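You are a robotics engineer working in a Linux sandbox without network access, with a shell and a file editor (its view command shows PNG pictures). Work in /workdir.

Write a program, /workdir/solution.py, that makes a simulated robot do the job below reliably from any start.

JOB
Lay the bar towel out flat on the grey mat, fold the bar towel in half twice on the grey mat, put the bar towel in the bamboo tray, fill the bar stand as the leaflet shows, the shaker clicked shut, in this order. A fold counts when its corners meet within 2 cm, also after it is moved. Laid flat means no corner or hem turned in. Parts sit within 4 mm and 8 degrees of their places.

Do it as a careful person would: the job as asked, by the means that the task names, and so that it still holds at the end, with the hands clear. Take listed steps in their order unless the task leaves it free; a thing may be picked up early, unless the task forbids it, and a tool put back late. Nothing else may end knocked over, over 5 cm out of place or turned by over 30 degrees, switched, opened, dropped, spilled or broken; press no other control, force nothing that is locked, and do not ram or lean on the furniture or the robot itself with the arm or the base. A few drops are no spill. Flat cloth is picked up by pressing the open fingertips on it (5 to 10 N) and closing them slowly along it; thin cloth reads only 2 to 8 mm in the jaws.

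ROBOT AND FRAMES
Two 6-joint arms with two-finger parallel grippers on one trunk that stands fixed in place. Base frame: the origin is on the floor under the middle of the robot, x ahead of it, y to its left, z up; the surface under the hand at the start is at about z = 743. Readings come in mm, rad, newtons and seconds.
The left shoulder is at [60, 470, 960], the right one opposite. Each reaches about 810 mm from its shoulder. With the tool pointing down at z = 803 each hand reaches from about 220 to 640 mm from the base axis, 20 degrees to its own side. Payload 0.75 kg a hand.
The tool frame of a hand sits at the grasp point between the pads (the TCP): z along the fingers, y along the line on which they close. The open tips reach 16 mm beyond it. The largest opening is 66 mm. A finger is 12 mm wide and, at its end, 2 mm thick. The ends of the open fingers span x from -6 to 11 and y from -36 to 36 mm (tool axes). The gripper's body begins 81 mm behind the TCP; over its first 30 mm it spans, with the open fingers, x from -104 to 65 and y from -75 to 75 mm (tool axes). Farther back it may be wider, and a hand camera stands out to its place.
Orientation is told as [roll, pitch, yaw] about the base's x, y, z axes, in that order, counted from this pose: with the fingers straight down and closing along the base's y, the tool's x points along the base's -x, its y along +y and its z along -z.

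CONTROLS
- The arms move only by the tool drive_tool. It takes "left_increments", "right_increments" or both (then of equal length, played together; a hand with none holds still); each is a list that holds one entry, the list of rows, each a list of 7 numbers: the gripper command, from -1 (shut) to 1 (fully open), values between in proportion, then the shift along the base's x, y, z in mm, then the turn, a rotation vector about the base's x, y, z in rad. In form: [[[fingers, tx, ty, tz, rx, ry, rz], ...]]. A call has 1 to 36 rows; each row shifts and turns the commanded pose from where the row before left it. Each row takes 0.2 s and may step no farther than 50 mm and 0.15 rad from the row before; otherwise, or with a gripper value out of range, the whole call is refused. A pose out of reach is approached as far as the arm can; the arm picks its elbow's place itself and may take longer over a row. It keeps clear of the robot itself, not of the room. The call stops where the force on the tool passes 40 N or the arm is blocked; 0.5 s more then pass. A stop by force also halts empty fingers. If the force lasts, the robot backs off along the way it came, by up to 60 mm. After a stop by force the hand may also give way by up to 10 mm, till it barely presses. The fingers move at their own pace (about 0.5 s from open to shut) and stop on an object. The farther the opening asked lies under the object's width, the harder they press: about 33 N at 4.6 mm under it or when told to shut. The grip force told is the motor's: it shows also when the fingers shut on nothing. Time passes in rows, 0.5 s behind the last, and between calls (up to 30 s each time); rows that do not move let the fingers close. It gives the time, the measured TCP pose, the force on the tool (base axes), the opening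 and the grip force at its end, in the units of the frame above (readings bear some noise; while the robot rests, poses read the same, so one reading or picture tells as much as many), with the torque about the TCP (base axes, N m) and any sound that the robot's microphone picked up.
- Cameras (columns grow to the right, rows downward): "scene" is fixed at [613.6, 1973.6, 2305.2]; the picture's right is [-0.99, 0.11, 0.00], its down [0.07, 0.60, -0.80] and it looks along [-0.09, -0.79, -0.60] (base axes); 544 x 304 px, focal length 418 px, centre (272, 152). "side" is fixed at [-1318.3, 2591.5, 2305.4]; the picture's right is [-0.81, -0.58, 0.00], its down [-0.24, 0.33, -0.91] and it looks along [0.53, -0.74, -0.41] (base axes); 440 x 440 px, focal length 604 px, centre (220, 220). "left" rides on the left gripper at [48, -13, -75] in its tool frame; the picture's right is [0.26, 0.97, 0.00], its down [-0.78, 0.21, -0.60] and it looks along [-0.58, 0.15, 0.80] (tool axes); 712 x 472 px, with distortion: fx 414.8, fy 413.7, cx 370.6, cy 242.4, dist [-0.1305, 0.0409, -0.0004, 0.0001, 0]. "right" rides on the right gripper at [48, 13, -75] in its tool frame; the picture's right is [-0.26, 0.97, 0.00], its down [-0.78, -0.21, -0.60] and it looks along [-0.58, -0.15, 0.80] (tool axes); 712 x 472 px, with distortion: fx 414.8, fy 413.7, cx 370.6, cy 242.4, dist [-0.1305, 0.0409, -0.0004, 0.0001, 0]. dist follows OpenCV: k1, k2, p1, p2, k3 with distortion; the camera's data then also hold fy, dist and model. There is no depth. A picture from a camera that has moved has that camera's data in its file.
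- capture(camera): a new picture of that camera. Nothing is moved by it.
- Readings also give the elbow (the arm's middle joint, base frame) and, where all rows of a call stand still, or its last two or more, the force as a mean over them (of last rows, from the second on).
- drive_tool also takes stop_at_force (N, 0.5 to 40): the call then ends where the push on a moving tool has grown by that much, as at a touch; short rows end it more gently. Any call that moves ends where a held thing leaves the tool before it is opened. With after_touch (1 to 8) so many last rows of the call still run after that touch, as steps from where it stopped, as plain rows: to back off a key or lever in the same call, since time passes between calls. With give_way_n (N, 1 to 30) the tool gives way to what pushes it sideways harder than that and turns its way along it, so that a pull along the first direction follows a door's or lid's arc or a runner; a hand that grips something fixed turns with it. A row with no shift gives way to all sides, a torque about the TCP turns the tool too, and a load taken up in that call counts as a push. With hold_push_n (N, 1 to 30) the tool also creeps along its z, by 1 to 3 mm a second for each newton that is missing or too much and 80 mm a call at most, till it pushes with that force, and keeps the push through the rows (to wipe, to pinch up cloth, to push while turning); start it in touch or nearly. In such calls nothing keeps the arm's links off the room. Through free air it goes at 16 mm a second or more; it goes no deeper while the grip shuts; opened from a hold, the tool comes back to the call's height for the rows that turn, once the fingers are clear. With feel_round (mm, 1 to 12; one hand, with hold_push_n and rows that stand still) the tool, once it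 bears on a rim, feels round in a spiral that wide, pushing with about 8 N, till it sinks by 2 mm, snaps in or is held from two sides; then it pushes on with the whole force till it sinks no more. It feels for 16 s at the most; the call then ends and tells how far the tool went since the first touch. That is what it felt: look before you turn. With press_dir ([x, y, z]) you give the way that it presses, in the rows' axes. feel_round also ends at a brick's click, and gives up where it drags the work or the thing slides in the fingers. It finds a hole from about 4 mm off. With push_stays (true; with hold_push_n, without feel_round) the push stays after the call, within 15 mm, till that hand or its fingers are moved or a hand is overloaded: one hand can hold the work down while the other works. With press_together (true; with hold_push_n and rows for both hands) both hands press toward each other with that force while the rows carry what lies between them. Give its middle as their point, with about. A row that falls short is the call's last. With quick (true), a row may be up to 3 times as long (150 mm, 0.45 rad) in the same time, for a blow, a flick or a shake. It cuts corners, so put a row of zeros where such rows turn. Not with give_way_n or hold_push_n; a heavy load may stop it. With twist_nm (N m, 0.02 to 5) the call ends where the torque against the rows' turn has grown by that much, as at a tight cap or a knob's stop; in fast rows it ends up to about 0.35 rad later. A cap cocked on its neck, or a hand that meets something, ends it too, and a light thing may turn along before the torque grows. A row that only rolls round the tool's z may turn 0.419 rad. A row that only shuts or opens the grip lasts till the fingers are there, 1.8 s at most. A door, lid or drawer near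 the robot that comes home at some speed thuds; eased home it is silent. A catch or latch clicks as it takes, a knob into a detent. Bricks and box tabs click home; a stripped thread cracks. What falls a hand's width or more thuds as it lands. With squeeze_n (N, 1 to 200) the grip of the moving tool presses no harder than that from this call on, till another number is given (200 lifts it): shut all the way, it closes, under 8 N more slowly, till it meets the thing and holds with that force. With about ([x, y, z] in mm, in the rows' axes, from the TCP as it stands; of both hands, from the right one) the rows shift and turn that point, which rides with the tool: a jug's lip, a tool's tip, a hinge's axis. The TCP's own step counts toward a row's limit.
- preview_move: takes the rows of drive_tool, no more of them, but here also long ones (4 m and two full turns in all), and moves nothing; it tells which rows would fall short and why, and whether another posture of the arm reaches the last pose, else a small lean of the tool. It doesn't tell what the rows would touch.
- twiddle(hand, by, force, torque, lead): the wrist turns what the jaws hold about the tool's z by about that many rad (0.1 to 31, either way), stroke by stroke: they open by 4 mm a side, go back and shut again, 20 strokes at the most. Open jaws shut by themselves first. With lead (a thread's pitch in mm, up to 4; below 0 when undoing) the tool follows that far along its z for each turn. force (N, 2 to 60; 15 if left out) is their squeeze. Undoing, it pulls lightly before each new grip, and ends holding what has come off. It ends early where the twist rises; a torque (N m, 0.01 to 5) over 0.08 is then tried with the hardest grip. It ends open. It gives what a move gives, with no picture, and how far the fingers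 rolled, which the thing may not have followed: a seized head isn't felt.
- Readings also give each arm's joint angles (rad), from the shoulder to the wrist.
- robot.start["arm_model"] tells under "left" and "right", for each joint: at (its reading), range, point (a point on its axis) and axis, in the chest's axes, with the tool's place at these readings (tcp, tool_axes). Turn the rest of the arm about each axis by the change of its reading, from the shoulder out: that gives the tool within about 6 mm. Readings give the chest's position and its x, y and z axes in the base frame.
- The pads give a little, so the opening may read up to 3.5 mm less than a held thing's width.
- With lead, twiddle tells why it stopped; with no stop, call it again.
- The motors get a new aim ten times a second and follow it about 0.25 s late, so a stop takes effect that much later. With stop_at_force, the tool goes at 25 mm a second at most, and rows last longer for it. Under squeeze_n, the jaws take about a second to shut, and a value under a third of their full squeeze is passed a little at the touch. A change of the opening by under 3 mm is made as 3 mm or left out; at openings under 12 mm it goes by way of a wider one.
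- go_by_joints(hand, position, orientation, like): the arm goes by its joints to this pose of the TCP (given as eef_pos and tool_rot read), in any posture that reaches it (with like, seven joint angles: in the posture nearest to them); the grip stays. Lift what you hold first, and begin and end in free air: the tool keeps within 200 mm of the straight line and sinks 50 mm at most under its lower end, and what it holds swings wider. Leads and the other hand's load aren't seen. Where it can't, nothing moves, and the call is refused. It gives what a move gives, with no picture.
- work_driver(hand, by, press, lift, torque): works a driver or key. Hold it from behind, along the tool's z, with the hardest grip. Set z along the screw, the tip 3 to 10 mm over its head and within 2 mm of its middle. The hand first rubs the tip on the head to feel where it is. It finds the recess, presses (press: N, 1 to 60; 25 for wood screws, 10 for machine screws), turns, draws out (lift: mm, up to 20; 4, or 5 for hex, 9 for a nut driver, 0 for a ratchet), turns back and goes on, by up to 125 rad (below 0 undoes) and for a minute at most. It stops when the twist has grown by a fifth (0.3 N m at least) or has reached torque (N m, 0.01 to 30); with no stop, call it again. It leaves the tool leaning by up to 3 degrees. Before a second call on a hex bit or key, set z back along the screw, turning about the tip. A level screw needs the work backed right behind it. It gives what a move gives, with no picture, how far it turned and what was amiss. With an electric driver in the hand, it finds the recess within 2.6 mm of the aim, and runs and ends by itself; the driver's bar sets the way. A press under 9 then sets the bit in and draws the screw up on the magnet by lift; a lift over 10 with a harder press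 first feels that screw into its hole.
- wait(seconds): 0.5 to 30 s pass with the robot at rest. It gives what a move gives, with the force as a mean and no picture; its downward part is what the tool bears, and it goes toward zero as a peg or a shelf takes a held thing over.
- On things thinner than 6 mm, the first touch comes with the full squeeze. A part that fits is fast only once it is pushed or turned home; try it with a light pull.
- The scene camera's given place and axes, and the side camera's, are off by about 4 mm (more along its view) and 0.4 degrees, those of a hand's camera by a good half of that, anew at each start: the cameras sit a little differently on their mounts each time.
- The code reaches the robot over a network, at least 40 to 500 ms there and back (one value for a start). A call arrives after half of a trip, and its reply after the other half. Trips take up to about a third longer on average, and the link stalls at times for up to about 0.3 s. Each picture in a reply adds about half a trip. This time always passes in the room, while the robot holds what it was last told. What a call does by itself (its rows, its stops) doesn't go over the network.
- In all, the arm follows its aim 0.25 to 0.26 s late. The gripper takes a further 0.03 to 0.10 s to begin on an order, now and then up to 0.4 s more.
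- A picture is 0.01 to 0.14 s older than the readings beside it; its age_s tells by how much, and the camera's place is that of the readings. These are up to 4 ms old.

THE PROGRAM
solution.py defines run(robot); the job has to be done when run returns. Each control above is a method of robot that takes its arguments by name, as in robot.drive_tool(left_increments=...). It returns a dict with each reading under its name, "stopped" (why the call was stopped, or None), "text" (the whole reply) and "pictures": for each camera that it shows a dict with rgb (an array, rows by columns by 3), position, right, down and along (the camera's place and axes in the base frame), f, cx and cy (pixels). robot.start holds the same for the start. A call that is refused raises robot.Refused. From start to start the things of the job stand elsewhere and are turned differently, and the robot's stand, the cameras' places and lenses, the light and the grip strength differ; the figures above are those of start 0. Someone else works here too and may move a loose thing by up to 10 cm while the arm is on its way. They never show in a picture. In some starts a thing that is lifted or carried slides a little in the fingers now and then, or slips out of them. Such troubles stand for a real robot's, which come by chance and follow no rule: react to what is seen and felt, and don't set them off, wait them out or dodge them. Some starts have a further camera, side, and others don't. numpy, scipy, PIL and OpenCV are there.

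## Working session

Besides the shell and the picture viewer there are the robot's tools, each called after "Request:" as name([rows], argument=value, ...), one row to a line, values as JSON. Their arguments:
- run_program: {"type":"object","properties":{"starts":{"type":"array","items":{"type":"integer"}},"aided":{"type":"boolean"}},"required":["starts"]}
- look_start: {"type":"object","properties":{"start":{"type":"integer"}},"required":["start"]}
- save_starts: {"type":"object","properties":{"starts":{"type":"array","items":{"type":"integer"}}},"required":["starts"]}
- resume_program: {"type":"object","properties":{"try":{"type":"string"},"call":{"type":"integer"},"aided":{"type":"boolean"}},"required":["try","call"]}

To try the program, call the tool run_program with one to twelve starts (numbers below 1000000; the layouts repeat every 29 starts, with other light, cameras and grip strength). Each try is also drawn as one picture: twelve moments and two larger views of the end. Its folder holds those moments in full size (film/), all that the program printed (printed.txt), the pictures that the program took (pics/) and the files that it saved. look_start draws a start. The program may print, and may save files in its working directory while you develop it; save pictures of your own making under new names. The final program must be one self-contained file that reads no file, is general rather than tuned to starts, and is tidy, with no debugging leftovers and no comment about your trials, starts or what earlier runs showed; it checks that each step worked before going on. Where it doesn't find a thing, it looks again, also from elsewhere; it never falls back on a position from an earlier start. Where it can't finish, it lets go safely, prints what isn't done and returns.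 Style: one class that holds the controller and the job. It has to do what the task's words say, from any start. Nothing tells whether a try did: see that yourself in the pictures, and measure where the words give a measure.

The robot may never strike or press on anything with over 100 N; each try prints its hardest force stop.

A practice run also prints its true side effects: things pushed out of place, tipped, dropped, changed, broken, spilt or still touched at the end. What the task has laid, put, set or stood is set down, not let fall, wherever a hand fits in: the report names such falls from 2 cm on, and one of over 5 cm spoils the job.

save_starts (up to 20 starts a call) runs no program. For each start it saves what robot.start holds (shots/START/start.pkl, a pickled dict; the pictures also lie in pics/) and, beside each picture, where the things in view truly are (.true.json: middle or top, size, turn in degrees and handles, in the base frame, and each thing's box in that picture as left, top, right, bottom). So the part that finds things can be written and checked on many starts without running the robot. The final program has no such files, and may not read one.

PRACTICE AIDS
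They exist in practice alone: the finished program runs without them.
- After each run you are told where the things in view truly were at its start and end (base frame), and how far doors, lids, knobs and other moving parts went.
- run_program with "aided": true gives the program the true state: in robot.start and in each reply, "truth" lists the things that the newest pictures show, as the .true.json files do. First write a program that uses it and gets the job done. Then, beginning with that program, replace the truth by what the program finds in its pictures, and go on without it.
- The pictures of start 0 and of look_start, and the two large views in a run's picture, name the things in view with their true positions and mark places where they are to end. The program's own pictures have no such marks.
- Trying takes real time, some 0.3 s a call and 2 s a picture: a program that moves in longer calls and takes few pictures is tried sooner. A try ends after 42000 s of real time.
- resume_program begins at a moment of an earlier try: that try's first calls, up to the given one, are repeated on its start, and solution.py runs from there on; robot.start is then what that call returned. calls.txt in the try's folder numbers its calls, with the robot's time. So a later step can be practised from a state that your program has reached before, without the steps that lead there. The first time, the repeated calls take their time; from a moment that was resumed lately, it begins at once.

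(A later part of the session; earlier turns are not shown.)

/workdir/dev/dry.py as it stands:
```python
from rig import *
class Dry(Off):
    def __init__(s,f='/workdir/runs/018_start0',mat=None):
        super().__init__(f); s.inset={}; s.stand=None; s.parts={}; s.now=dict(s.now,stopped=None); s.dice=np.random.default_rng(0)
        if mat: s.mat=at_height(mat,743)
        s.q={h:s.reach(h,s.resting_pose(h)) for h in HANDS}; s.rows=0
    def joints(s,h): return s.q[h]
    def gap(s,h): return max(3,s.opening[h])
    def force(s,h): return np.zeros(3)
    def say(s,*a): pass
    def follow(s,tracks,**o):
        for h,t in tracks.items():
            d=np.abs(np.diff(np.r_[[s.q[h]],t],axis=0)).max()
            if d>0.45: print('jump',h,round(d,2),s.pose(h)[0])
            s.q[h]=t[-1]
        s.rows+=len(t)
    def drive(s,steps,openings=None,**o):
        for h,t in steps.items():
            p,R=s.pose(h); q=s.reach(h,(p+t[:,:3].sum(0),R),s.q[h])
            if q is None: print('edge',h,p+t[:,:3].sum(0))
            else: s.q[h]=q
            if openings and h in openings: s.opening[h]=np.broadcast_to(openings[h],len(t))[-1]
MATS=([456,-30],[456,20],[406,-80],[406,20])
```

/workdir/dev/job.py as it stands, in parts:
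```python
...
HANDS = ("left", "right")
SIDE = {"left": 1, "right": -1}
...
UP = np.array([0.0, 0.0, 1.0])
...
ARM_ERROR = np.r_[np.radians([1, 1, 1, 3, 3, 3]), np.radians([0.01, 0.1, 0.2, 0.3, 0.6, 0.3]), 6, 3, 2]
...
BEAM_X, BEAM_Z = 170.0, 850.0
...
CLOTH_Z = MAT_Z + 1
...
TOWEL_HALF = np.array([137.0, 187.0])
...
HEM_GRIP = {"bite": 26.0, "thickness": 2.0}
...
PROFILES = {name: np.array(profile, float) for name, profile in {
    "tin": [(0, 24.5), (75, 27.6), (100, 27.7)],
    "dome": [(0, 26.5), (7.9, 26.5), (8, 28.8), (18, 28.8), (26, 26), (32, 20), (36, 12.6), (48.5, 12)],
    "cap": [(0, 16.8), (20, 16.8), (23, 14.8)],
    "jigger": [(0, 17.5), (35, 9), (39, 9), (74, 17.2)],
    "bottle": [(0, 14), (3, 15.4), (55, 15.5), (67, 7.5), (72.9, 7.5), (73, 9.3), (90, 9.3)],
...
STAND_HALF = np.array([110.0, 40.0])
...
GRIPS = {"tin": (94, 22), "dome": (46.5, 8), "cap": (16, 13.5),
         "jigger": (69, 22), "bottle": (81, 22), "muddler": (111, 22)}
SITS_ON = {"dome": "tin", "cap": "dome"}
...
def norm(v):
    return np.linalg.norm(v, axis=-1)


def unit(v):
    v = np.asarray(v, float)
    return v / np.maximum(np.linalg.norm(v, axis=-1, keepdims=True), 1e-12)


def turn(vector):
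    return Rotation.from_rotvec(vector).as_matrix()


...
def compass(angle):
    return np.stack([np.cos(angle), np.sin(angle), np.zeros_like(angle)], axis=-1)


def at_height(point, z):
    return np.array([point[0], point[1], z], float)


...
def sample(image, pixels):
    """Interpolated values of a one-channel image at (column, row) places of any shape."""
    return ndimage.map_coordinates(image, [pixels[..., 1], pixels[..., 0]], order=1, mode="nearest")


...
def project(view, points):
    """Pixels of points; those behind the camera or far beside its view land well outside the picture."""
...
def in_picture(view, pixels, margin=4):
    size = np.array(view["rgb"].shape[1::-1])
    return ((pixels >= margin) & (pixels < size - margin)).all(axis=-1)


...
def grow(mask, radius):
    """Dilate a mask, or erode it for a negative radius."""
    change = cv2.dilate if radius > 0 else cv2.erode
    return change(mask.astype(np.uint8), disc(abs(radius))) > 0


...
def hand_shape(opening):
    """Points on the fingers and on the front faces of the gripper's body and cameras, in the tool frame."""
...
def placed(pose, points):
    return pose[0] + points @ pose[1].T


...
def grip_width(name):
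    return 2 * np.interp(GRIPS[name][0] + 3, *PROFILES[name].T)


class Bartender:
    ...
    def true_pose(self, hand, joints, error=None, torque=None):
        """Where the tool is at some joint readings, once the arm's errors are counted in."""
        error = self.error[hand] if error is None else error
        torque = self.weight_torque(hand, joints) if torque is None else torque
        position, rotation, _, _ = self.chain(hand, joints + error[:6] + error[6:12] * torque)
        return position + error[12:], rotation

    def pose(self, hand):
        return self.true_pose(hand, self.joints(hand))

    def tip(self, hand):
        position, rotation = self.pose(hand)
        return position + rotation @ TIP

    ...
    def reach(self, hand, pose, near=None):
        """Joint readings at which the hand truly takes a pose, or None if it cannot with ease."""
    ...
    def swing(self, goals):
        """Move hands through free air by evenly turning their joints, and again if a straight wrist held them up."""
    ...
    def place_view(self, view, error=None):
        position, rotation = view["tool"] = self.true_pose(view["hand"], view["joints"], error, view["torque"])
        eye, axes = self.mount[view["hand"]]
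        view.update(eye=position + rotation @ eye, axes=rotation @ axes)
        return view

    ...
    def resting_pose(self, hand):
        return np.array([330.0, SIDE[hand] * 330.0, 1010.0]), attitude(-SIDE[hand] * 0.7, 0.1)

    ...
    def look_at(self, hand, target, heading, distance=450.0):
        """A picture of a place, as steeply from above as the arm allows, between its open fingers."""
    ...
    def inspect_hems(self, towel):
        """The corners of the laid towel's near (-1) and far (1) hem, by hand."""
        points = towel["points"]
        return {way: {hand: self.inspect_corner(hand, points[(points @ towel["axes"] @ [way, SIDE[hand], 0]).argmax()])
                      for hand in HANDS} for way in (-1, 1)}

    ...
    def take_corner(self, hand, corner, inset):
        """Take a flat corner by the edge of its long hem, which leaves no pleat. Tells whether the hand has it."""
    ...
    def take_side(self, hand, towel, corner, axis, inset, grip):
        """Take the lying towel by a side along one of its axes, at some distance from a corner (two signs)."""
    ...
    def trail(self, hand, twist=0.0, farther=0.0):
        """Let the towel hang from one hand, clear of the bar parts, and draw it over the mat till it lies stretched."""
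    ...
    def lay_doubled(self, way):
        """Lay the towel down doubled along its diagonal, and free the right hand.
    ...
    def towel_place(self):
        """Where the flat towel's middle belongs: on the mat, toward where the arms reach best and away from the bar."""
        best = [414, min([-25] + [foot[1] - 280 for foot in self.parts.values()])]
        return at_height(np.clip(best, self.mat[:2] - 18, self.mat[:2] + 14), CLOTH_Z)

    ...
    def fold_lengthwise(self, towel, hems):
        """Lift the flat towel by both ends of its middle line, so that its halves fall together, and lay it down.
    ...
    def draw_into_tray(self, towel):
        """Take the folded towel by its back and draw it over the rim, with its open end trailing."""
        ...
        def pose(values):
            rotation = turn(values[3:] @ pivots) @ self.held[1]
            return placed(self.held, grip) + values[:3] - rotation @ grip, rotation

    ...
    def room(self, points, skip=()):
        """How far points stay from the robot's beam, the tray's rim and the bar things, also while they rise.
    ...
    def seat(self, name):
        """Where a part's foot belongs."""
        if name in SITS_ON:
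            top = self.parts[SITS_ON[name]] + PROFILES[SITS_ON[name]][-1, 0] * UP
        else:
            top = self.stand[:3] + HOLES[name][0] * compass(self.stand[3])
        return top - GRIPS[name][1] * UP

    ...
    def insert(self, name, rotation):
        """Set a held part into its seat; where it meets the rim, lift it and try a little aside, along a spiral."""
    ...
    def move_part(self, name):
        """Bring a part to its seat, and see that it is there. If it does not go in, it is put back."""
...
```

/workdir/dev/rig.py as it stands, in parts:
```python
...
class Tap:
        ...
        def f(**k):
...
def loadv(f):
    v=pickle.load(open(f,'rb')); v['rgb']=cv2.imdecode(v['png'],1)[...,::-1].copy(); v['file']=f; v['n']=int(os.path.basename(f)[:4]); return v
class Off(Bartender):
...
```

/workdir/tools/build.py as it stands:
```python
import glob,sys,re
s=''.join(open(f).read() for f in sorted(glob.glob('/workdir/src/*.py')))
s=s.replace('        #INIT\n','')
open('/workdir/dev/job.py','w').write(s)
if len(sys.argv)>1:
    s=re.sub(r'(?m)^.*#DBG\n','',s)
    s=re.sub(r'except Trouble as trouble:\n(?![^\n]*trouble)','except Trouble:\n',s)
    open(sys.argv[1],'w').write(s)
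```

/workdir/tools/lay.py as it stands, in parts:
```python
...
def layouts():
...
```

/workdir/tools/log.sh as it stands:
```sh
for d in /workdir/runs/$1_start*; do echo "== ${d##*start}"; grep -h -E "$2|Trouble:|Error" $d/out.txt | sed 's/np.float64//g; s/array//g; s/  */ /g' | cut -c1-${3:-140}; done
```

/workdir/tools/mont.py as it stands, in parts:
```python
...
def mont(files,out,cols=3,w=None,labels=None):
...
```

View /workdir/view/a.jpg

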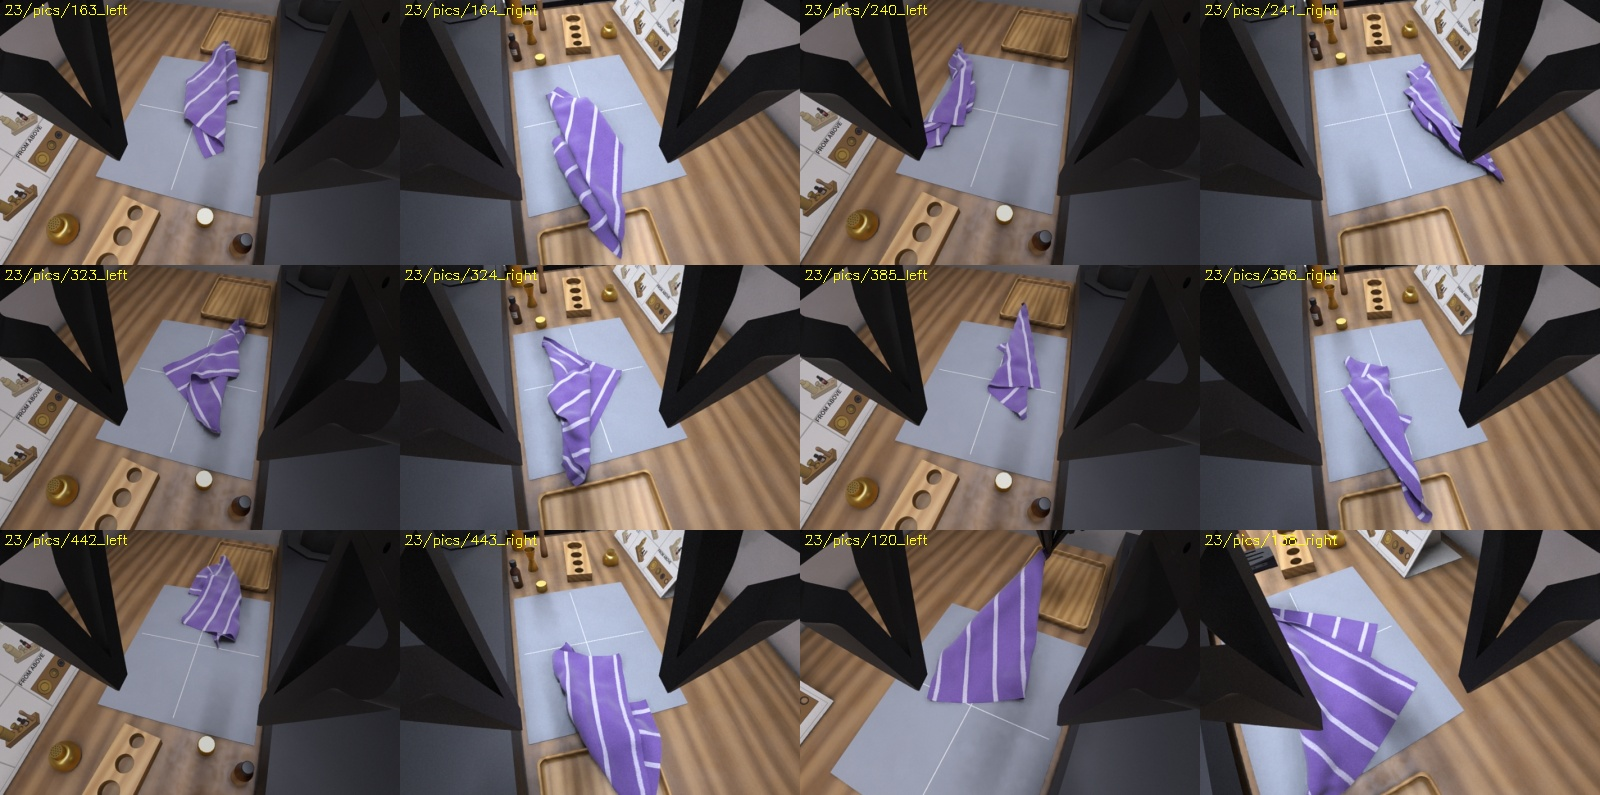

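```bash
cd /workdir && cat tools/plan.py; cat dev/ex.py | head -40; ls runs/124_start267/*.pkl; python3 tools/build.py; tail -60 runs/125_start28/calls.txt | tr '\n' ';'
```

```text
import sys; sys.path[:0]=['/workdir/dev','/workdir/tools']
from dry import *; from lay import layouts
for s,T in layouts().items():
    if 'cap' not in T: continue
    b=Dry('/workdir/runs/030_start9'); b.error={h:np.zeros(15) for h in HANDS}
    b.parts={n:at_height(T[n]['centre'],740) for n in PROFILES}; b.stand=np.r_[T['stand']['centre'][:2],770,np.radians(T['stand']['yaw'])]
    o=[];t=time.time()
    for n in GRIPS:
        try:
            lean,h0,h1=b.plan_move(n,wrap(b.stand[3]-np.radians(T['bottle']['yaw'])) if n=='bottle' else None)
            H=hand_shape(min(grip_width(n)+16,66)); sk=['tin','dome','cap'] if n in SITS_ON else [n]
            o.append(f"{n[:3]} l{lean:.1f} {np.degrees(wrap(h0-b.outward('left',b.parts[n]))):.0f}>{np.degrees(wrap(h1-b.outward('left',b.seat(n)))):.0f} c{min(20,b.room(placed(grip_pose(n,b.parts[n],h0,lean),H),[n])):.0f},{min(20,b.room(placed(grip_pose(n,b.seat(n),h1,lean),H),sk)):.0f}".replace(' c20,20','').replace(' l0.0',''))
        except Trouble as e: o.append(n+' FAIL')
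        b.parts[n]=b.seat(n)
    print(s,round(time.time()-t),' | '.join(o))
from rig import *
def go(main,state=None):
    def run(robot):
        b=Rig(robot,state(robot) if callable(state) else state)
        try: main(b)
        except Exception: b.say(traceback.format_exc()[-700:])
        b.mark('end')
    return run
def st(run,name):
    def f(robot):
        s=int(re.search(r'start(\d+)',os.getcwd()).group(1))
        return sorted(glob.glob(f'/workdir/runs/{run}_start{s}/state_*_{name}.pkl'))[-1]
    return f
def overview(b,hands=HANDS):
    g={}
    for h in hands:
        R=attitude(-SIDE[h]*1.57,0.0)
        p=b.mat+[-70,SIDE[h]*310,340]
        while b.reach(h,(p,R)) is None: p=p+[0,SIDE[h]*8,-3]
        g[h]=(p,R)
    b.opening={h:66 for h in HANDS}
    b.swing(g)
    vs=[b.see_towel(b.look(h)) for h in hands]; b.tw(); return vs
def tc(b): return b.corners()
def down(b,h,p,heading=None):
    heading=b.outward(h,p) if heading is None else heading
    q,R=b.touch_pose(h,at_height(p,744),heading)
    b.swing({h:(q+60*UP,R)}); b.glide({h:[(q+4*UP,R)]},25)
def hold(b,h,p,n=14):
    b.opening[h]=40; down(b,h,p); b.drive({h:np.zeros((4,6))},hold_push_n=n,press_dir=[0,0,-1],push_stays=True)
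def wipe(b,h,p,q,n=2,w=0):
    b.opening[h]=w; down(b,h,p); b.drive({h:np.zeros((3,6))},hold_push_n=n,press_dir=[0,0,-1])
    e,R=b.touch_pose(h,at_height(q,b.tip(h)[2]),b.outward(h,q))
    b.glide({h:[(e,R)]},15,hold_push_n=n,press_dir=[0,0,-1]); b.say('wiped',b.tip(h)-q,b.force(h)); b.shift([h],50*UP)
def spread(b,hands,w,n=4):
    ramp=np.r_[[0]*4,np.arange(8,w,8),w,w]
    b.drive({h:np.zeros((len(ramp),6)) for h in hands},{h:ramp for h in hands},hold_push_n=n,press_dir=[0,0,-1])
def closeups(b,idx):
    cs=tc(b)
    for h,i in idx: b.look_at(h,cs[i],b.outward(h,cs[i]),200)
runs/124_start267/calls.pkl
runs/124_start267/state_112_laid.pkl
runs/124_start267/state_123_flat.pkl
runs/124_start267/state_133_f1.pkl
runs/124_start267/state_161_f2.pkl
runs/124_start267/state_177_tray.pkl
runs/124_start267/state_183_bar.pkl
runs/124_start267/state_205_heldtin.pkl
runs/124_start267/state_245_helddome.pkl
runs/124_start267/state_276_heldcap.pkl
runs/124_start267/state_318_heldjigger.pkl
runs/124_start267/state_364_heldbottle.pkl
runs/124_start267/state_401_heldmuddler.pkl
runs/124_start267/state_429_end.pkl
runs/124_start267/state_64_cal.pkl
runs/124_start267/state_99_W.pkl
481 1004.0 s drive_tool;482 1004.3 s capture;483 1007.8 s drive_tool;484 1008.2 s capture;485 1019.5 s drive_tool;486 1019.8 s capture;487 1024.0 s drive_tool;488 1025.1 s drive_tool;489 1026.2 s drive_tool;490 1026.5 s capture;491 1029.5 s drive_tool;492 1032.0 s drive_tool;493 1033.0 s drive_tool;494 1034.9 s drive_tool;495 1038.0 s drive_tool;496 1039.1 s drive_tool;497 1040.2 s drive_tool;498 1043.1 s drive_tool;499 1043.5 s capture;500 1047.5 s drive_tool;501 1047.9 s capture;502 1050.2 s drive_tool;503 1050.5 s capture;504 1053.8 s drive_tool;505 1054.2 s capture;506 1065.6 s drive_tool;507 1066.0 s capture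;508 1070.1 s drive_tool;509 1071.2 s drive_tool;510 1072.3 s drive_tool;511 1072.6 s capture;512 1075.5 s drive_tool;513 1078.1 s drive_tool;514 1079.1 s drive_tool;515 1080.8 s drive_tool;516 1083.9 s drive_tool;517 1085.2 s drive_tool;518 1086.3 s drive_tool;519 1089.4 s drive_tool;520 1089.8 s capture;521 1093.8 s drive_tool;522 1094.2 s capture;523 1096.5 s drive_tool;524 1096.8 s capture;525 1100.4 s drive_tool;526 1100.7 s capture;527 1112.4 s drive_tool;528 1112.8 s capture;529 1116.9 s drive_tool;530 1118.0 s drive_tool;531 1119.2 s drive_tool;532 1119.5 s capture;533 1122.4 s drive_tool;534 1124.9 s drive_tool;535 1126.2 s drive_tool;536 1127.9 s drive_tool;537 1131.0 s drive_tool;538 1132.0 s drive_tool;539 1133.6 s drive_tool;540 1136.0 s drive_tool;
```

Request:
save_starts(starts=[20,21,22,23,24,25,26,27,28])

```text
shots/20: start.pkl, pics/000_scene.true.json, pics/000_right.true.json, pics/000_left.true.json, pics/000_side.true.json
shots/21: start.pkl, pics/000_scene.true.json, pics/000_right.true.json, pics/000_left.true.json, pics/000_side.true.json
shots/22: start.pkl, pics/000_scene.true.json, pics/000_right.true.json, pics/000_left.true.json, pics/000_side.true.json
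shots/23: start.pkl, pics/000_scene.true.json, pics/000_right.true.json, pics/000_left.true.json, pics/000_side.true.json
shots/24: start.pkl, pics/000_scene.true.json, pics/000_right.true.json, pics/000_left.true.json, pics/000_side.true.json
shots/25: start.pkl, pics/000_scene.true.json, pics/000_right.true.json, pics/000_left.true.json, pics/000_side.true.json
shots/26: start.pkl, pics/000_scene.true.json, pics/000_right.true.json, pics/000_left.true.json, pics/000_side.true.json
shots/27: start.pkl, pics/000_scene.true.json, pics/000_right.true.json, pics/000_left.true.json, pics/000_side.true.json
shots/28: start.pkl, pics/000_scene.true.json, pics/000_right.true.json, pics/000_left.true.json, pics/000_side.true.json
```

```bash
cd /workdir && cat tools/lay.py && cat > dev/drybar.py <<'E'
from dry import *
class DryBar(Dry):
    """kinematic dry run of the bar job"""
    def __init__(s,L,seed=0):
        super().__init__('/workdir/runs/124_start267/state_64_cal.pkl',L['mat'])
        r=np.random.default_rng(seed)
        s.error={h:r.normal(size=15)*ARM_ERROR*0.6 for h in HANDS}
        s.q={h:s.reach(h,s.resting_pose(h)) for h in HANDS}
        s.parts={n:at_height(L[n],740) for n in PROFILES}; s.stand=np.r_[L['stand'][:2],770,L['stand'][2]]; s.label=L['label']
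        s.tray=None; s.seated=[]; s.cur=None; s.inhand=False; s.floor=None; s.now['text']=''; s.worst=(99,''); s.log=[]; s.r=r; s.jump=0
    def look(s,h): return {}
    def check_part(s,n,v): pass
    def fit_stand(s,v,st): return st.copy(),1
    def fit_part(s,v,n,f,rise=0): return f,1
    def fit_held(s,n,v): pass
    def see_label(s,v): return s.label
    def off(s,*a): return ''
    def foot(s,n): return s.parts[n]
    def tr(s,n): return {'yaw':0,'centre':[0,0,0]}
    def gap(s,h): return max(s.opening[h],grip_width(s.cur)) if h=='left' and s.opening[h]>0 and s.cur else s.opening[h]
    def force(s,h): return np.array([0,0,10.0*(s.floor is not None and placed(s.pose('left'),s.floor[0])[2]<s.floor[1])])
    def lower(s,point,target,gate,least):
        s.floor=(point,target[2]-2) if least<0 else None
        try: return super().lower(point,target,gate,least)
        finally: s.floor=None
    def press(s,p,f): s.clicks+=1
    def plan_move(s,n,t=None):
        s.cur=n; p=super().plan_move(n,t); s.plan=p; return p
    def follow(s,tracks,**o):
        for h,t in tracks.items():
            d=np.abs(np.diff(np.r_[[s.q[h]],t],axis=0)).max()
            if d>0.45: s.jump=max(s.jump,d); s.log.append(f'jump {s.cur} {d:.2f} {sys._getframe(2).f_code.co_name}')
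            if s.cur:
                H=hand_shape(s.gap(h))
                for q in t:
                    P=s.true_pose(h,q); pts=placed(P,H)
                    r=s.room(pts,['tin','dome','cap'] if s.cur in SITS_ON else [s.cur])
                    if r<s.worst[0]: s.worst=(round(r),f'{s.cur} {h[0]} {sys._getframe(2).f_code.co_name} beam {np.maximum(pts[:,0]-BEAM_X,pts[:,2]-BEAM_Z).min():.0f}')
            s.q[h]=t[-1]+s.r.normal(size=6)*0.001
def real_layouts():
    sys.path.insert(0,'/workdir/tools'); from lay import layouts
    o={}
    for k,T in layouts().items():
        if all(n in T for n in list(PROFILES)+['stand','mat']):
            o[k]={n:T[n]['centre'][:2] for n in PROFILES}; o[k].update(mat=T['mat']['top'][:2],stand=[*T['stand']['centre'][:2],np.radians(T['stand']['yaw'])],label=np.radians(T['bottle']['yaw']-90))
    return o
def random_layout(seed):
    r=np.random.default_rng(seed)
    mat=[[456,-30],[456,-30],[456,20],[406,-30],[406,20],[406,-80],[356,-30],[356,20],[356,-80],[456,-80]][r.integers(10)]
    while 1:
        st=np.r_[mat[0]+r.uniform(50,190),mat[1]+r.uniform(265,460),r.uniform(-np.pi,np.pi)]
        c=np.array([[1,1,0],[1,-1,0],[-1,1,0],[-1,-1,0]])*[110,40,0]@turn(-st[2]*UP)+[st[0]-mat[0],st[1]-mat[1],0]
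        if c[:,0].max()<255 and c[:,1].min()>215: break
    L={'mat':mat,'stand':st,'label':r.uniform(-np.pi,np.pi)}
    box={'tin':(-150,190,290,535),'dome':(-150,175,250,540),'cap':(-170,165,240,525),'jigger':(-200,-45,210,560),'bottle':(-170,115,250,540),'muddler':(-185,20,310,480)}
    for n,(a,b,c,d) in box.items():
        while 1:
            p=np.array([mat[0]+r.uniform(a,b),mat[1]+r.uniform(c,d)]); R=PROFILES[n][:,1].max()
            l=np.abs((np.r_[p-st[:2],0]@turn(st[2]*UP))[:2])-STAND_HALF
            if p[0]>200 and l.max()>R+22 and all(norm(p-L[m])>R+PROFILES[m][:,1].max()+28 for m in PROFILES if m in L): break
        L[n]=p
    return L
def trial(L,seed=0):
    b=DryBar(L,seed); o=[]
    for n in GRIPS:
        try: b.move_part(n)
        except Trouble as e:
            fr=[f.name for f in traceback.extract_tb(e.__traceback__)][1:]
            o.append(f"FAIL {n} {e} {'>'.join(fr[1:])} plan {np.round(getattr(b,'plan',[0]),2).tolist()} q {b.q['left'].round(2).tolist()}"); b.parts[n]=b.seat(n); b.seated.append(n); b.opening['left']=66
            b.q={h:b.reach(h,b.resting_pose(h)) for h in HANDS}
    return o,b
if __name__=='__main__':
    Ls=real_layouts() if sys.argv[1]=='real' else {k:random_layout(k) for k in range(int(sys.argv[1]),int(sys.argv[2]))}
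    for k,L in Ls.items():
        if sys.argv[1]=='real' and len(sys.argv)>2 and str(k) not in sys.argv[2].split(','): continue
        o,b=trial(L,k)
        if o or b.log or b.worst[0]<6: print(k,L['mat'],b.worst,b.log,*o,sep=' ',flush=True)
E
cd dev && time python3 drybar.py real 20,21,22,23,24,25,26,27,28; python3 -c "
from drybar import *
print(real_layouts().keys()); b=DryBar(real_layouts()[0]); print(b.arm['left']['range'].round(2).tolist())"
```

```text
import json,glob,os,numpy as np
def layouts():
    L={}
    for s in sorted(int(os.path.basename(p)) for p in glob.glob('/workdir/shots/*')):
        T={}
        for c in ['scene','side','left','right']:
            p=f'/workdir/shots/{s}/pics/000_{c}.true.json'
            if os.path.exists(p):
                for t in json.load(open(p))['things']: T[t['name'].split()[-1]]=t
        L[s]=T
    return L
if __name__=='__main__':
    for s,T in layouts().items():
        print(s,'mat',T['mat']['top'][:2] if 'mat' in T else None,*[f"{n}{tuple(int(x) for x in T[n]['centre'][:2])}" for n in ('stand','tin','dome','cap','jigger','bottle','muddler') if n in T],T['stand']['yaw'] if 'stand' in T else None,T['bottle']['yaw'] if 'bottle' in T else None)
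dict_keys([0, 1, 2, 3, 4, 5, 6, 7, 8, 9, 10, 11, 12, 13, 14, 16, 17, 18, 19, 20, 21, 22, 23, 24, 25, 26, 27, 28])
[[-3.05, 3.05], [-1.82, 1.22], [0.03, 3.11], [-3.05, 3.05], [-1.83, 2.2], [-3.05, 3.05]]Traceback (most recent call last):
  File "/workdir/dev/drybar.py", line 76, in <module>
    o,b=trial(L,k)
        ~~~~~^^^^^
  File "/workdir/dev/drybar.py", line 66, in trial
    try: b.move_part(n)
         ~~~~~~~~~~~^^^
  File "/workdir/dev/job.py", line 1968, in move_part
    self.insert(name, attitude(last, lean))
    ~~~~~~~~~~~^^^^^^^^^^^^^^^^^^^^^^^^^^^^
  File "/workdir/dev/job.py", line 1934, in insert
    views = self.hover(name, self.seat(name) + depth * UP, rotation)
  File "/workdir/dev/job.py", line 1917, in hover
    views = [self.side_view(place), self.look("left")]
             ~~~~~~~~~~~~~~^^^^^^^
  File "/workdir/dev/job.py", line 1619, in side_view
    return dict(view, eye=view["eye"] + shift) if quality > GOOD_FIT else view
                          ~~~~^^^^^^^
KeyError: 'eye'

real	0m2.979s
user	0m2.333s
sys	0m0.235s
```

```bash
cd /workdir/dev && sed -i "s/def look(s,h): return {}/def look(s,h): return {'eye':np.zeros(3)}/" drybar.py && time python3 drybar.py real 20,21,22,23,24,25,26,27,28 2>&1 | tail -20
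```

```text
28 [456.0, -30.0] (9, 'cap l lower beam 63') ['jump cap 0.46 take_part'] FAIL cap the left hand is at the end of its reach take_part>lower>lower plan [0.6, 0.0, 5.93] q [0.42, 0.17, 2.78, -2.55, 0.42, 2.92]
real	1m17.233s
user	1m16.523s
sys	0m0.061s
```

```bash
cd /workdir/dev; (timeout 560 python3 drybar.py 0 60 > /tmp/db_a.txt 2>&1 &) ; cat > drytowel.py <<'E'
from drybar import *
class DryTowel(Dry):
    def __init__(s,L,seed=0):
        super().__init__('/workdir/runs/124_start267/state_64_cal.pkl',L['mat'])
        r=s.r=np.random.default_rng(seed)
        s.error={h:r.normal(size=15)*ARM_ERROR*0.6 for h in HANDS}
        s.q={h:s.reach(h,s.resting_pose(h)) for h in HANDS}
        s.parts={n:at_height(L[n],740) for n in PROFILES}; s.stand=np.r_[L['stand'][:2],770,L['stand'][2]]
        s.tray=(at_height(s.mat+[r.uniform(-90,-45),r.uniform(-435,-375),0],746),turn(r.uniform(-.12,.12)*UP))
        s.now['text']=''; s.log=[]; s.margins={1:15,-1:23}; s.worst={}; s.step=''
    def look(s,h): return {}
    def gap(s,h): return max(4,s.opening[h])
    def follow(s,tracks,**o):
        for h,t in tracks.items():
            d=np.abs(np.diff(np.r_[[s.q[h]],t],axis=0)).max()
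            if d>0.5: s.log.append(f'jump {s.step} {h[0]} {d:.2f}')
            H=hand_shape(s.opening[h])
            for q in t:
                pts=placed(s.true_pose(h,q),H); r=s.room(pts)
                if r<s.worst.get(s.step,(6,))[0]: s.worst[s.step]=(round(r),h[0],'beam' if abs(np.maximum(pts[:,0]-BEAM_X,pts[:,2]-BEAM_Z).min()-r)<1e-6 else '')
            s.q[h]=t[-1]
    def inspect_corner(s,hand,place):
        s.look_at(hand,place-[0,SIDE[hand]*10,0],-SIDE[hand]*1.2,260); return dict(s.c,point=place)
    def find_edge(s,hand,corner,along,inward,inset):
        s.look_at(hand,corner+inset/2*along,-SIDE[hand]*1.25,280); return corner+inset*along
    def see_towel(s,v): return v
    def measure_towel(s,v): return s.towel
    def check_folds(s,t): return t
    def find_tray(s): s.look_at('right',s.mat+[-60,-400,0],-0.5,480)
    def survey_strip(s,begin,length):
        s.look_at('left',at_height(begin+[0,length/2,0],CLOTH_Z),-1.45,220+0.6*length); s.swing({'left':s.resting_pose('left')})
        s.strip=at_height(begin+[60,length,0],CLOTH_Z); return s.strip,np.eye(3)
    def rect(s,m,size,yaw=0):
        A=turn(yaw*UP); m=at_height(m,CLOTH_Z)
        s.towel={'middle':m,'axes':A,'size':np.array(size,float),'points':m+np.array([[1,1,0],[1,-1,0],[-1,1,0],[-1,-1,0]])*[*size,0]/2@A.T}; return s.towel
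def ttrial(L,seed):
    b=DryTowel(L,seed); o=[]; r=b.r
    def step(name,f,rest=True):
        b.step=name
        try: return f()
        except Trouble as e:
            o.append(f"FAIL {name}: {e} ({'>'.join([f.name for f in traceback.extract_tb(e.__traceback__) if f.name[0]!='<'][1:])})")
            b.q={h:b.reach(h,b.resting_pose(h)) for h in HANDS}
    b.c={'score':0.8,'margin':15,'long':compass(-0.8),'short':compass(-0.8-np.pi/2)}; b.towel=None
    step('survey',b.survey_mat)
    for x,y,h in ((-30,-120,1.3),(160,-360,0.1),(0,100,1.3),(-40,-400,-0.3),(220,-100,0.7),(200,-560,-0.3)): step('find',lambda:b.look_at('right',b.mat+[x,y,0],h))
    for tw in (1.3,0.7,-0.5,2.0,0.1): step(f'trail{tw}',lambda:b.trail('right',tw,30*(tw!=0.1)))
    held=b.tip('right')
    step('traillook',lambda:b.look_at('left',at_height(held+[0,310,0],CLOTH_Z),-1.4))
    for a,sg in ((-0.8,-1),(-2.35,1),(-1.3,-1),(-1.85,1)):
        b.c.update(long=compass(a),short=compass(a+sg*np.pi/2))
        step(f'end{a}',lambda:b.take_corner('left',{'point':at_height(held+[r.uniform(-50,50),400,0],CLOTH_Z)},12.5) or o.append(f'no end corner {a}'))
    for way in (1,-1):
        b.see_towel=lambda v:{'corners':[]}
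        b.opening=dict.fromkeys(HANDS,0.0)
        step(f'W{way}',lambda:b.lay_doubled(way)); del b.see_towel
        p=at_height(b.tip('left')+[way*200,-290,0],CLOTH_Z); l=unit(at_height(b.tip('left')-p,0)); b.c.update(long=l,short=way*np.cross(UP,l))
        step(f'flap{way}',lambda:b.take_corner('right',{'point':p},16) or o.append(f'no flap {way}'))
    b.inset={'left':12.5,'right':16}; b.opening=dict.fromkeys(HANDS,0.0)
    step('lay',b.lay_out)
    t=b.rect(b.towel_place()+r.normal(size=3)*4,2*TOWEL_HALF,r.normal()*0.02)
    hems=step('hems',lambda:b.inspect_hems(t))
    for way in (1,-1):
        for ins in (14,52):
            for h in HANDS: step(f'hem{way}_{ins}',lambda:b.take_side(h,t,(way,SIDE[h]),1,ins,HEM_GRIP))
    if hems:
        step('f1',lambda:b.fold_lengthwise(t,hems)); step('slide',b.slide_to_middle); step('square',b.square_grip); b.opening['right']=0
        step('f2',b.fold_across)
        t=b.rect(b.strip-[68,93,0],TOWEL_HALF); o2=(b.strip-b.mat)[0]
        step('tray',lambda:(setattr(b,'towel',{'points':b.tray[0][None]}),b.draw_into_tray(t)))
        if o2>172: o.append(f'strip far edge {o2:.0f}')
    return o,b
if __name__=='__main__':
    for k in range(int(sys.argv[1]),int(sys.argv[2])):
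        L=random_layout(k); o,b=ttrial(L,k); print(k,L['mat'],b.worst,sorted(set(b.log)),*o,sep=' ',flush=True)
E
time python3 drytowel.py 0 16 2>&1 | tail -30 | cut -c1-700
```

```text
0 [356, -80] {'hem-1_14': (5, 'l', 'beam'), 'hem-1_52': (4, 'l', 'beam')} [] FAIL lay: the left hand cannot get at the towel (lay_out>pair>facing>first_clear) FAIL hem-1_14: the right hand cannot get at the towel (take_side>take_edge>first_clear) FAIL hem-1_52: the right hand cannot get at the towel (take_side>take_edge>first_clear)
1 [406, 20] {'slide': (2, 'r', '')} []
2 [356, -80] {'hem-1_14': (4, 'r', 'beam'), 'hem-1_52': (3, 'r', 'beam'), 'square': (6, 'r', '')} [] FAIL lay: the left hand cannot get at the towel (lay_out>pair>facing>first_clear)
3 [356, -80] {'square': (-5, 'r', '')} [] FAIL lay: the left hand cannot get at the towel (lay_out>pair>facing>first_clear) FAIL hem-1_14: the left hand cannot get at the towel (take_side>take_edge>first_clear) FAIL hem-1_14: the right hand cannot get at the towel (take_side>take_edge>first_clear) FAIL hem-1_52: the left hand cannot get at the towel (take_side>take_edge>first_clear) FAIL hem-1_52: the right hand cannot get at the towel (take_side>take_edge>first_clear)
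4 [356, 20] {'hem-1_14': (2, 'l', 'beam'), 'hem-1_52': (3, 'l', 'beam')} [] FAIL lay: the left hand cannot get at the towel (lay_out>pair>facing>first_clear) FAIL hem-1_14: the right hand cannot get at the towel (take_side>take_edge>first_clear) FAIL hem-1_52: the right hand cannot get at the towel (take_side>take_edge>first_clear)
5 [356, -30] {'slide': (1, 'r', ''), 'square': (4, 'r', '')} [] FAIL lay: the left hand cannot get at the towel (lay_out>pair>facing>first_clear) FAIL hem-1_14: the left hand cannot get at the towel (take_side>take_edge>first_clear) FAIL hem-1_14: the right hand cannot get at the towel (take_side>take_edge>first_clear) FAIL hem-1_52: the left hand cannot get at the towel (take_side>take_edge>first_clear) FAIL hem-1_52: the right hand cannot get at the towel (take_side>take_edge>first_clear)
6 [406, 20] {'slide': (0, 'r', '')} []
edge left [425.5 -25.7 764.9]
edge left [403.2 -23.  763.3]
7 [456, -80] {'slide': (0, 'r', '')} []
8 [356, 20] {'square': (-4, 'r', '')} [] FAIL lay: the left hand cannot get at the towel (lay_out>pair>facing>first_clear) FAIL hem-1_14: the left hand cannot get at the towel (take_side>take_edge>first_clear) FAIL hem-1_14: the right hand cannot get at the towel (take_side>take_edge>first_clear) FAIL hem-1_52: the left hand cannot get at the towel (take_side>take_edge>first_clear) FAIL hem-1_52: the right hand cannot get at the towel (take_side>take_edge>first_clear)
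9 [406, 20] {'slide': (0, 'r', '')} []
10 [356, 20] {'hem-1_14': (4, 'l', 'beam'), 'square': (2, 'r', '')} [] FAIL lay: the left hand cannot get at the towel (lay_out>pair>facing>first_clear)
11 [456, -30] {'slide': (0, 'r', '')} []
12 [356, -30] {'hem-1_52': (6, 'l', 'beam')} [] FAIL lay: the left hand cannot get at the towel (lay_out>pair>facing>first_clear) FAIL hem-1_14: the left hand cannot get at the towel (take_side>take_edge>first_clear) FAIL hem-1_14: the right hand cannot get at the towel (take_side>take_edge>first_clear) FAIL hem-1_52: the right hand cannot get at the towel (take_side>take_edge>first_clear)
13 [356, -80] {'hem-1_14': (1, 'l', 'beam'), 'hem-1_52': (6, 'r', 'beam'), 'f1': (-6, 'r', ''), 'slide': (1, 'r', ''), 'square': (1, 'r', '')} [] FAIL lay: the left hand cannot get at the towel (lay_out>pair>facing>first_clear)
14 [456, -30] {} []
edge left [358.7 -48.6 763.3]
15 [456, -80] {'square': (-6, 'r', '')} ['jump square r 1.25'] FAIL hem1_52: the left hand cannot get at the towel (take_side>take_edge>first_clear) FAIL slide: the left hand cannot get at the towel (slide_to_middle>slant>first_clear)
real	2m39.949s
user	2m37.872s
sys	0m0.124s
```

```bash
cd /workdir && cat > tools/beam.py <<'E'
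import sys; sys.path[:0]=['/workdir/dev','/workdir/tools']
from rig import *; from mont import mont
b=Off('/workdir/runs/124_start267'); ims=[];L=[]
c=[]
for f in sorted(glob.glob('/workdir/runs/124_start267/v/*.pkl'))[:60]:
    v=b.place_view(loadv(f))
    P=np.c_[np.full(60,150),np.linspace(-400,400,60),np.full(60,850)]
    n=in_picture(v,project(v,P)).sum()
    if n>12: c.append((v['eye'][0],n,v))
c.sort(key=lambda t:t[0]); print([(round(a),n,v['n'],round(v['eye'][2])) for a,n,v in c])
for _,_,v in [c[0],c[len(c)//3],c[-3],c[-1]]:
    im=np.clip((v['rgb'][...,::-1]/255.)**0.45*255,0,255).astype(np.uint8).copy()
    for (x,z),col in (((170,850),(0,0,255)),((140,850),(0,255,0)),((170,743),(255,0,0))):
        for p in project(v,np.c_[np.full(60,x),np.linspace(-400,400,60),np.full(60,z)]): cv2.circle(im,tuple(int(t) for t in p),1,col,-1)
    ims.append(im); L.append(str(v['n'])+str(v['eye'].round()))
mont(ims,'/workdir/view/a.jpg',2,712,L)
E
python3 tools/beam.py; cat /tmp/db_a.txt | cut -c1-420
```

```text
[(203, np.int64(18), 117, 984), (249, np.int64(56), 33, 1034), (270, np.int64(22), 183, 1049), (277, np.int64(43), 69, 1158), (294, np.int64(34), 84, 1161), (313, np.int64(50), 67, 1192), (313, np.int64(51), 164, 1181), (314, np.int64(53), 163, 1191), (314, np.int64(37), 150, 1099), (315, np.int64(53), 66, 1187), (316, np.int64(53), 114, 1189), (316, np.int64(50), 115, 1193), (444, np.int64(16), 18, 1020), (454, np.int64(21), 43, 1025), (517, np.int64(13), 37, 1043), (525, np.int64(14), 39, 1022)]
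```

View /workdir/view/a.jpg

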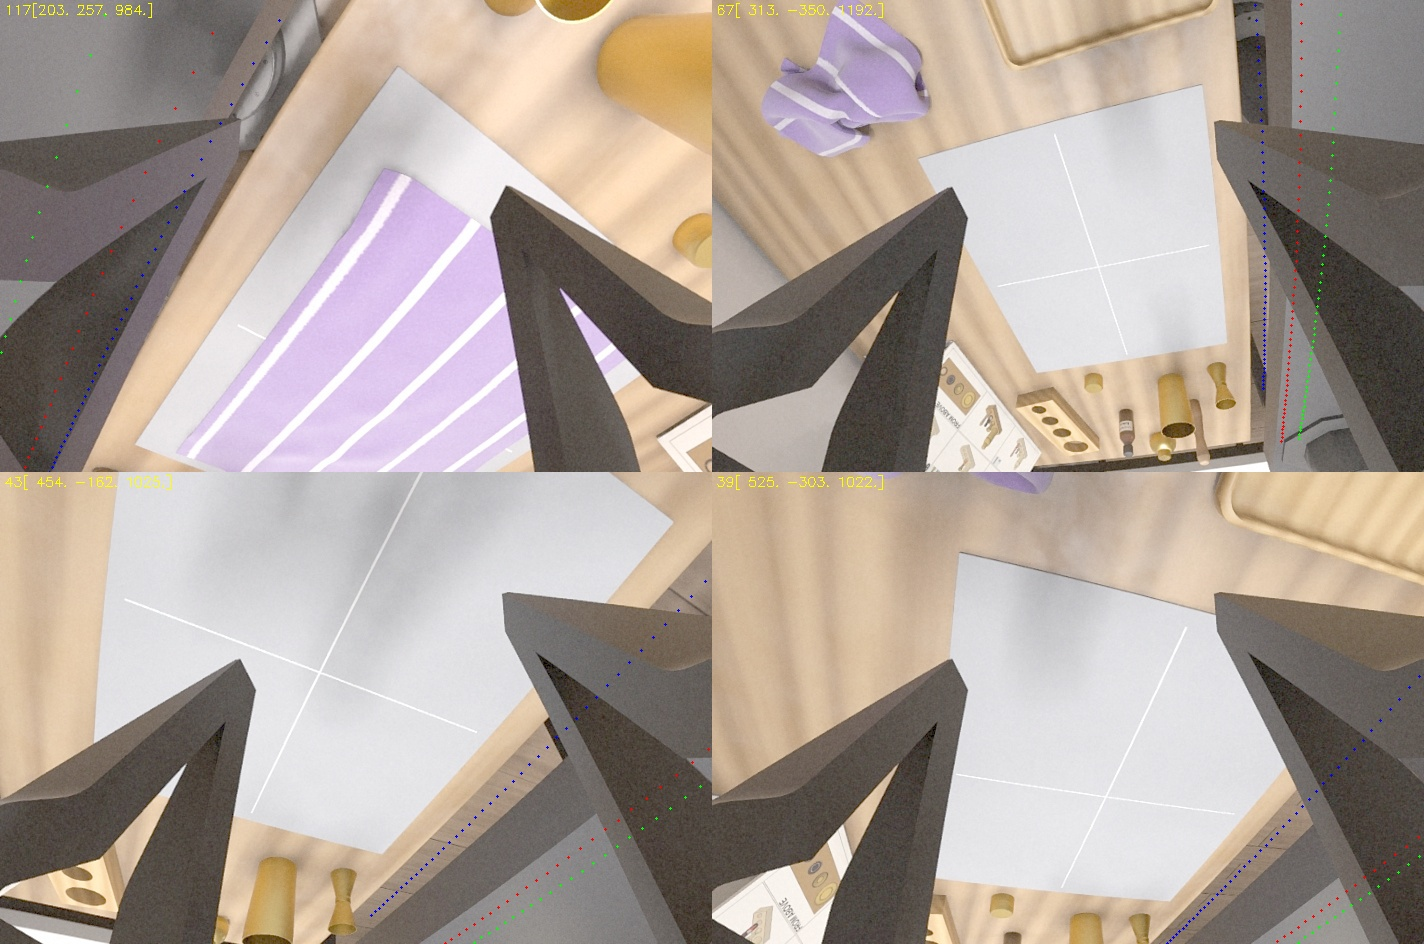

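```bash
cd /workdir && cat > tools/beam2.py <<'E'
import sys; sys.path[:0]=['/workdir/dev','/workdir/tools']
from rig import *
for run in ('124_start267','124_start268','124_start273'):
    b=Off('/workdir/runs/'+run); V=[]
    for f in sorted(glob.glob(f'/workdir/runs/{run}/v/*.pkl'))[:60]:
        v=b.place_view(loadv(f)); g=cv2.GaussianBlur(np.log(v['rgb'].mean(2).astype(np.float32)+10),(0,0),1.5)
        v['g']=np.minimum(np.hypot(cv2.Sobel(g,-1,1,0),cv2.Sobel(g,-1,0,1)),1.0)
        sh=np.zeros(g.shape,np.uint8); H=hand_shape(66)
        for side in (1,-1): cv2.fillConvexPoly(sh,cv2.convexHull(project(v,placed(v['tool'],H[(H[:,2]>-56)&(side*H[:,1]>0)])).astype(np.int32)),1)
        v['ok']=~grow(sh,8); V.append(v)
    X,Z,Y=np.meshgrid(np.arange(130,200,1.),np.arange(720,880,1.),np.linspace(-350,350,30),indexing='ij'); P=np.stack([X,Y,Z],-1)
    s=0;w=0
    for v in V:
        p=project(v,P); m=in_picture(v,p)&(sample(v['ok'].astype(np.float32),p)>0.9); s=s+(sample(v['g'],p)*m).sum(2); w=w+m.sum(2)
    s=s/(w+30); pk=np.argwhere(s==ndimage.maximum_filter(s,21))
    print(run,[(130+i,720+j,round(s[i,j],2)) for i,j in sorted(pk.tolist(),key=lambda t:-s[t[0],t[1]])[:4]])
E
python3 tools/beam2.py | sed 's/np.float64//g'; cat /tmp/db_a.txt | cut -c1-420; grep -h "robot itself\|own body\|keeps clear\|trunk" runs/04[01]_*/moves.txt | head -3 | cut -c1-500
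```

```text
124_start267 [(195, 740, (0.83)), (175, 772, (0.48)), (176, 837, (0.43)), (140, 744, (0.36))]
124_start268 [(195, 740, (0.76)), (175, 771, (0.49)), (174, 835, (0.39)), (199, 846, (0.35))]
124_start273 [(199, 720, (0.6)), (186, 834, (0.54)), (187, 772, (0.48)), (198, 807, (0.32))]
```

```bash
cd /workdir; sleep 200; cat /tmp/db_a.txt | cut -c1-420; pgrep -af drybar; grep -n "def glide" -B2 -A24 src/10_arm.py; grep -n "def route" -A48 src/60_bar.py
```

```text
28 [356, -30] (-5, 'cap l lower beam -5') []
41 [356, -30] (-5, 'cap l lower beam -5') []
15706 timeout 560 python3 drybar.py 0 60
204-        return stopped
205-
206:    def glide(self, paths, step=35.0, **options):
207-        """Move hands in straight lines through equally long lists of poses, by about step each row."""
208-        last = {hand: self.pose(hand) for hand in paths}
209-        tracks = {hand: [self.joints(hand)] for hand in paths}
210-        for poses in zip(*paths.values()):
211-            legs = {hand: (pose[0] - last[hand][0], turn_vector(pose[1] @ last[hand][1].T))
212-                    for hand, pose in zip(paths, poses)}
213-            count = 1 + int(max(max(norm(shift) / step, norm(spin) / max(0.13, step / 330))
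214-                                for shift, spin in legs.values()))
215-            for hand, (shift, spin) in legs.items():
216-                for part in np.arange(1, count + 1) / count:
217-                    pose = last[hand][0] + part * shift, turn(part * spin) @ last[hand][1]
218-                    joints = self.reach(hand, pose, tracks[hand][-1])
219-                    if joints is None and part < 1:
220-                        nearer = pose[0] + 12 * unit(self.shoulder(hand) - pose[0])
221-                        joints = self.reach(hand, (nearer, pose[1]), tracks[hand][-1])
222-                    if joints is None:
223-                        raise Trouble(f"the {hand} hand cannot reach {np.round(pose[0])}")
224-                    tracks[hand].append(joints)
225-            last = dict(zip(paths, poses))
226-        return self.follow({hand: track[1:] for hand, track in tracks.items()}, **options)
227-
228-    def swing(self, goals):
229-        """Move hands through free air by evenly turning their joints, and again if a straight wrist held them up."""
230-        ends = {hand: self.reach(hand, pose) for hand, pose in goals.items()}
30:    def route(self, name, lean, first, last):
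31-        """Poses that carry a part, clear of the others, from over its place to over its seat."""
32-        foot, seat = self.parts[name], self.seat(name)
33-        asides = wrap(last - self.outward("left", seat)), wrap(first - self.outward("left", foot))
34-        position, rotation = grip_pose(name, 0, 0, lean)
35-        shape = np.r_[hand_shape(grip_width(name)), (ring(-10, PROFILES[name][:, 1].max())[0] - position) @ rotation]
36-        level, stations = seat[2] + GRIPS[name][1] + 25, []
37-        for place, aside in zip(np.linspace(seat, foot, 20), np.linspace(*asides, 20)):
38-            stations.append([place, self.outward("left", place) + aside])
39-            while self.room(placed(self.aloft("left", *grip_pose(name, at_height(place, level), stations[-1][1], lean)),
40-                                   shape), [name]) < 14:
41-                level += 10
42-            for station in stations[-2:]:
43-                station[0] = at_height(station[0], level)
44-        return [self.aloft("left", *grip_pose(name, place, heading, lean)) for place, heading in stations[::-1]]
45-
46-    def plan_move(self, name, twist=None):
47-        """The lean and the two headings of a grip that best clears the other parts; it may have to turn the part."""
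48-        hand = hand_shape(min(grip_width(name) + 16, FULL_OPENING))
49-        shaker = ["tin", "dome", "cap"] if name in SITS_ON else [name]
50-
51-        def merit(place, heading, lean, skip):
52-            pose = grip_pose(name, place, heading, lean)
53-            postures = [self.reach("left", raised(pose, rise)) for rise in (-10, 30, 70)]
54-            if any(joints is None or abs(joints[5]) > 2.8 for joints in postures) or np.ptp(postures, axis=0).max() > 1:
55-                return -np.inf
56-            room, stretch = self.room(placed(pose, hand), skip), norm(placed(pose, -200 * UP) - self.shoulder("left"))
57-            return (min(room, 14) + min(room, 30) / 8 - max(stretch - 560, 0) / 10
58-                    - wrap(heading - self.outward("left", place)) ** 2 / 2)
59-
60-        plans = []
61-        headings = np.radians(np.arange(0, 360, 10))
62-        for lean in np.arange(0.0, 0.75, 0.1):
63-            taking = np.array([merit(self.parts[name], heading - (twist or 0), lean, [name]) for heading in headings])
64-            for i, heading in enumerate(headings):
65-                first = taking.argmax() if twist is None else i
66-                total = taking[first] + merit(self.seat(name), heading, lean, shaker) - 8 * lean
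67-                plans.append((total, lean, headings[first] - (twist or 0), heading))
68-        total, *plan = max(plans)
69-        self.say('plan', name, total, np.degrees(plan))  #DBG
70-        if total == -np.inf:
71-            raise Trouble(f"the {name} cannot be brought to its place")
72-        return plan
73-
74-    def look_over(self, place, heading, lean):
75-        """A picture from the empty left hand, over a place and higher than all the parts."""
76-        self.opening["left"] = FULL_OPENING
77-        self.swing({"left": self.aloft("left", at_height(place, OVER_BAR_Z), attitude(heading, lean))})
78-        return self.look("left")
```

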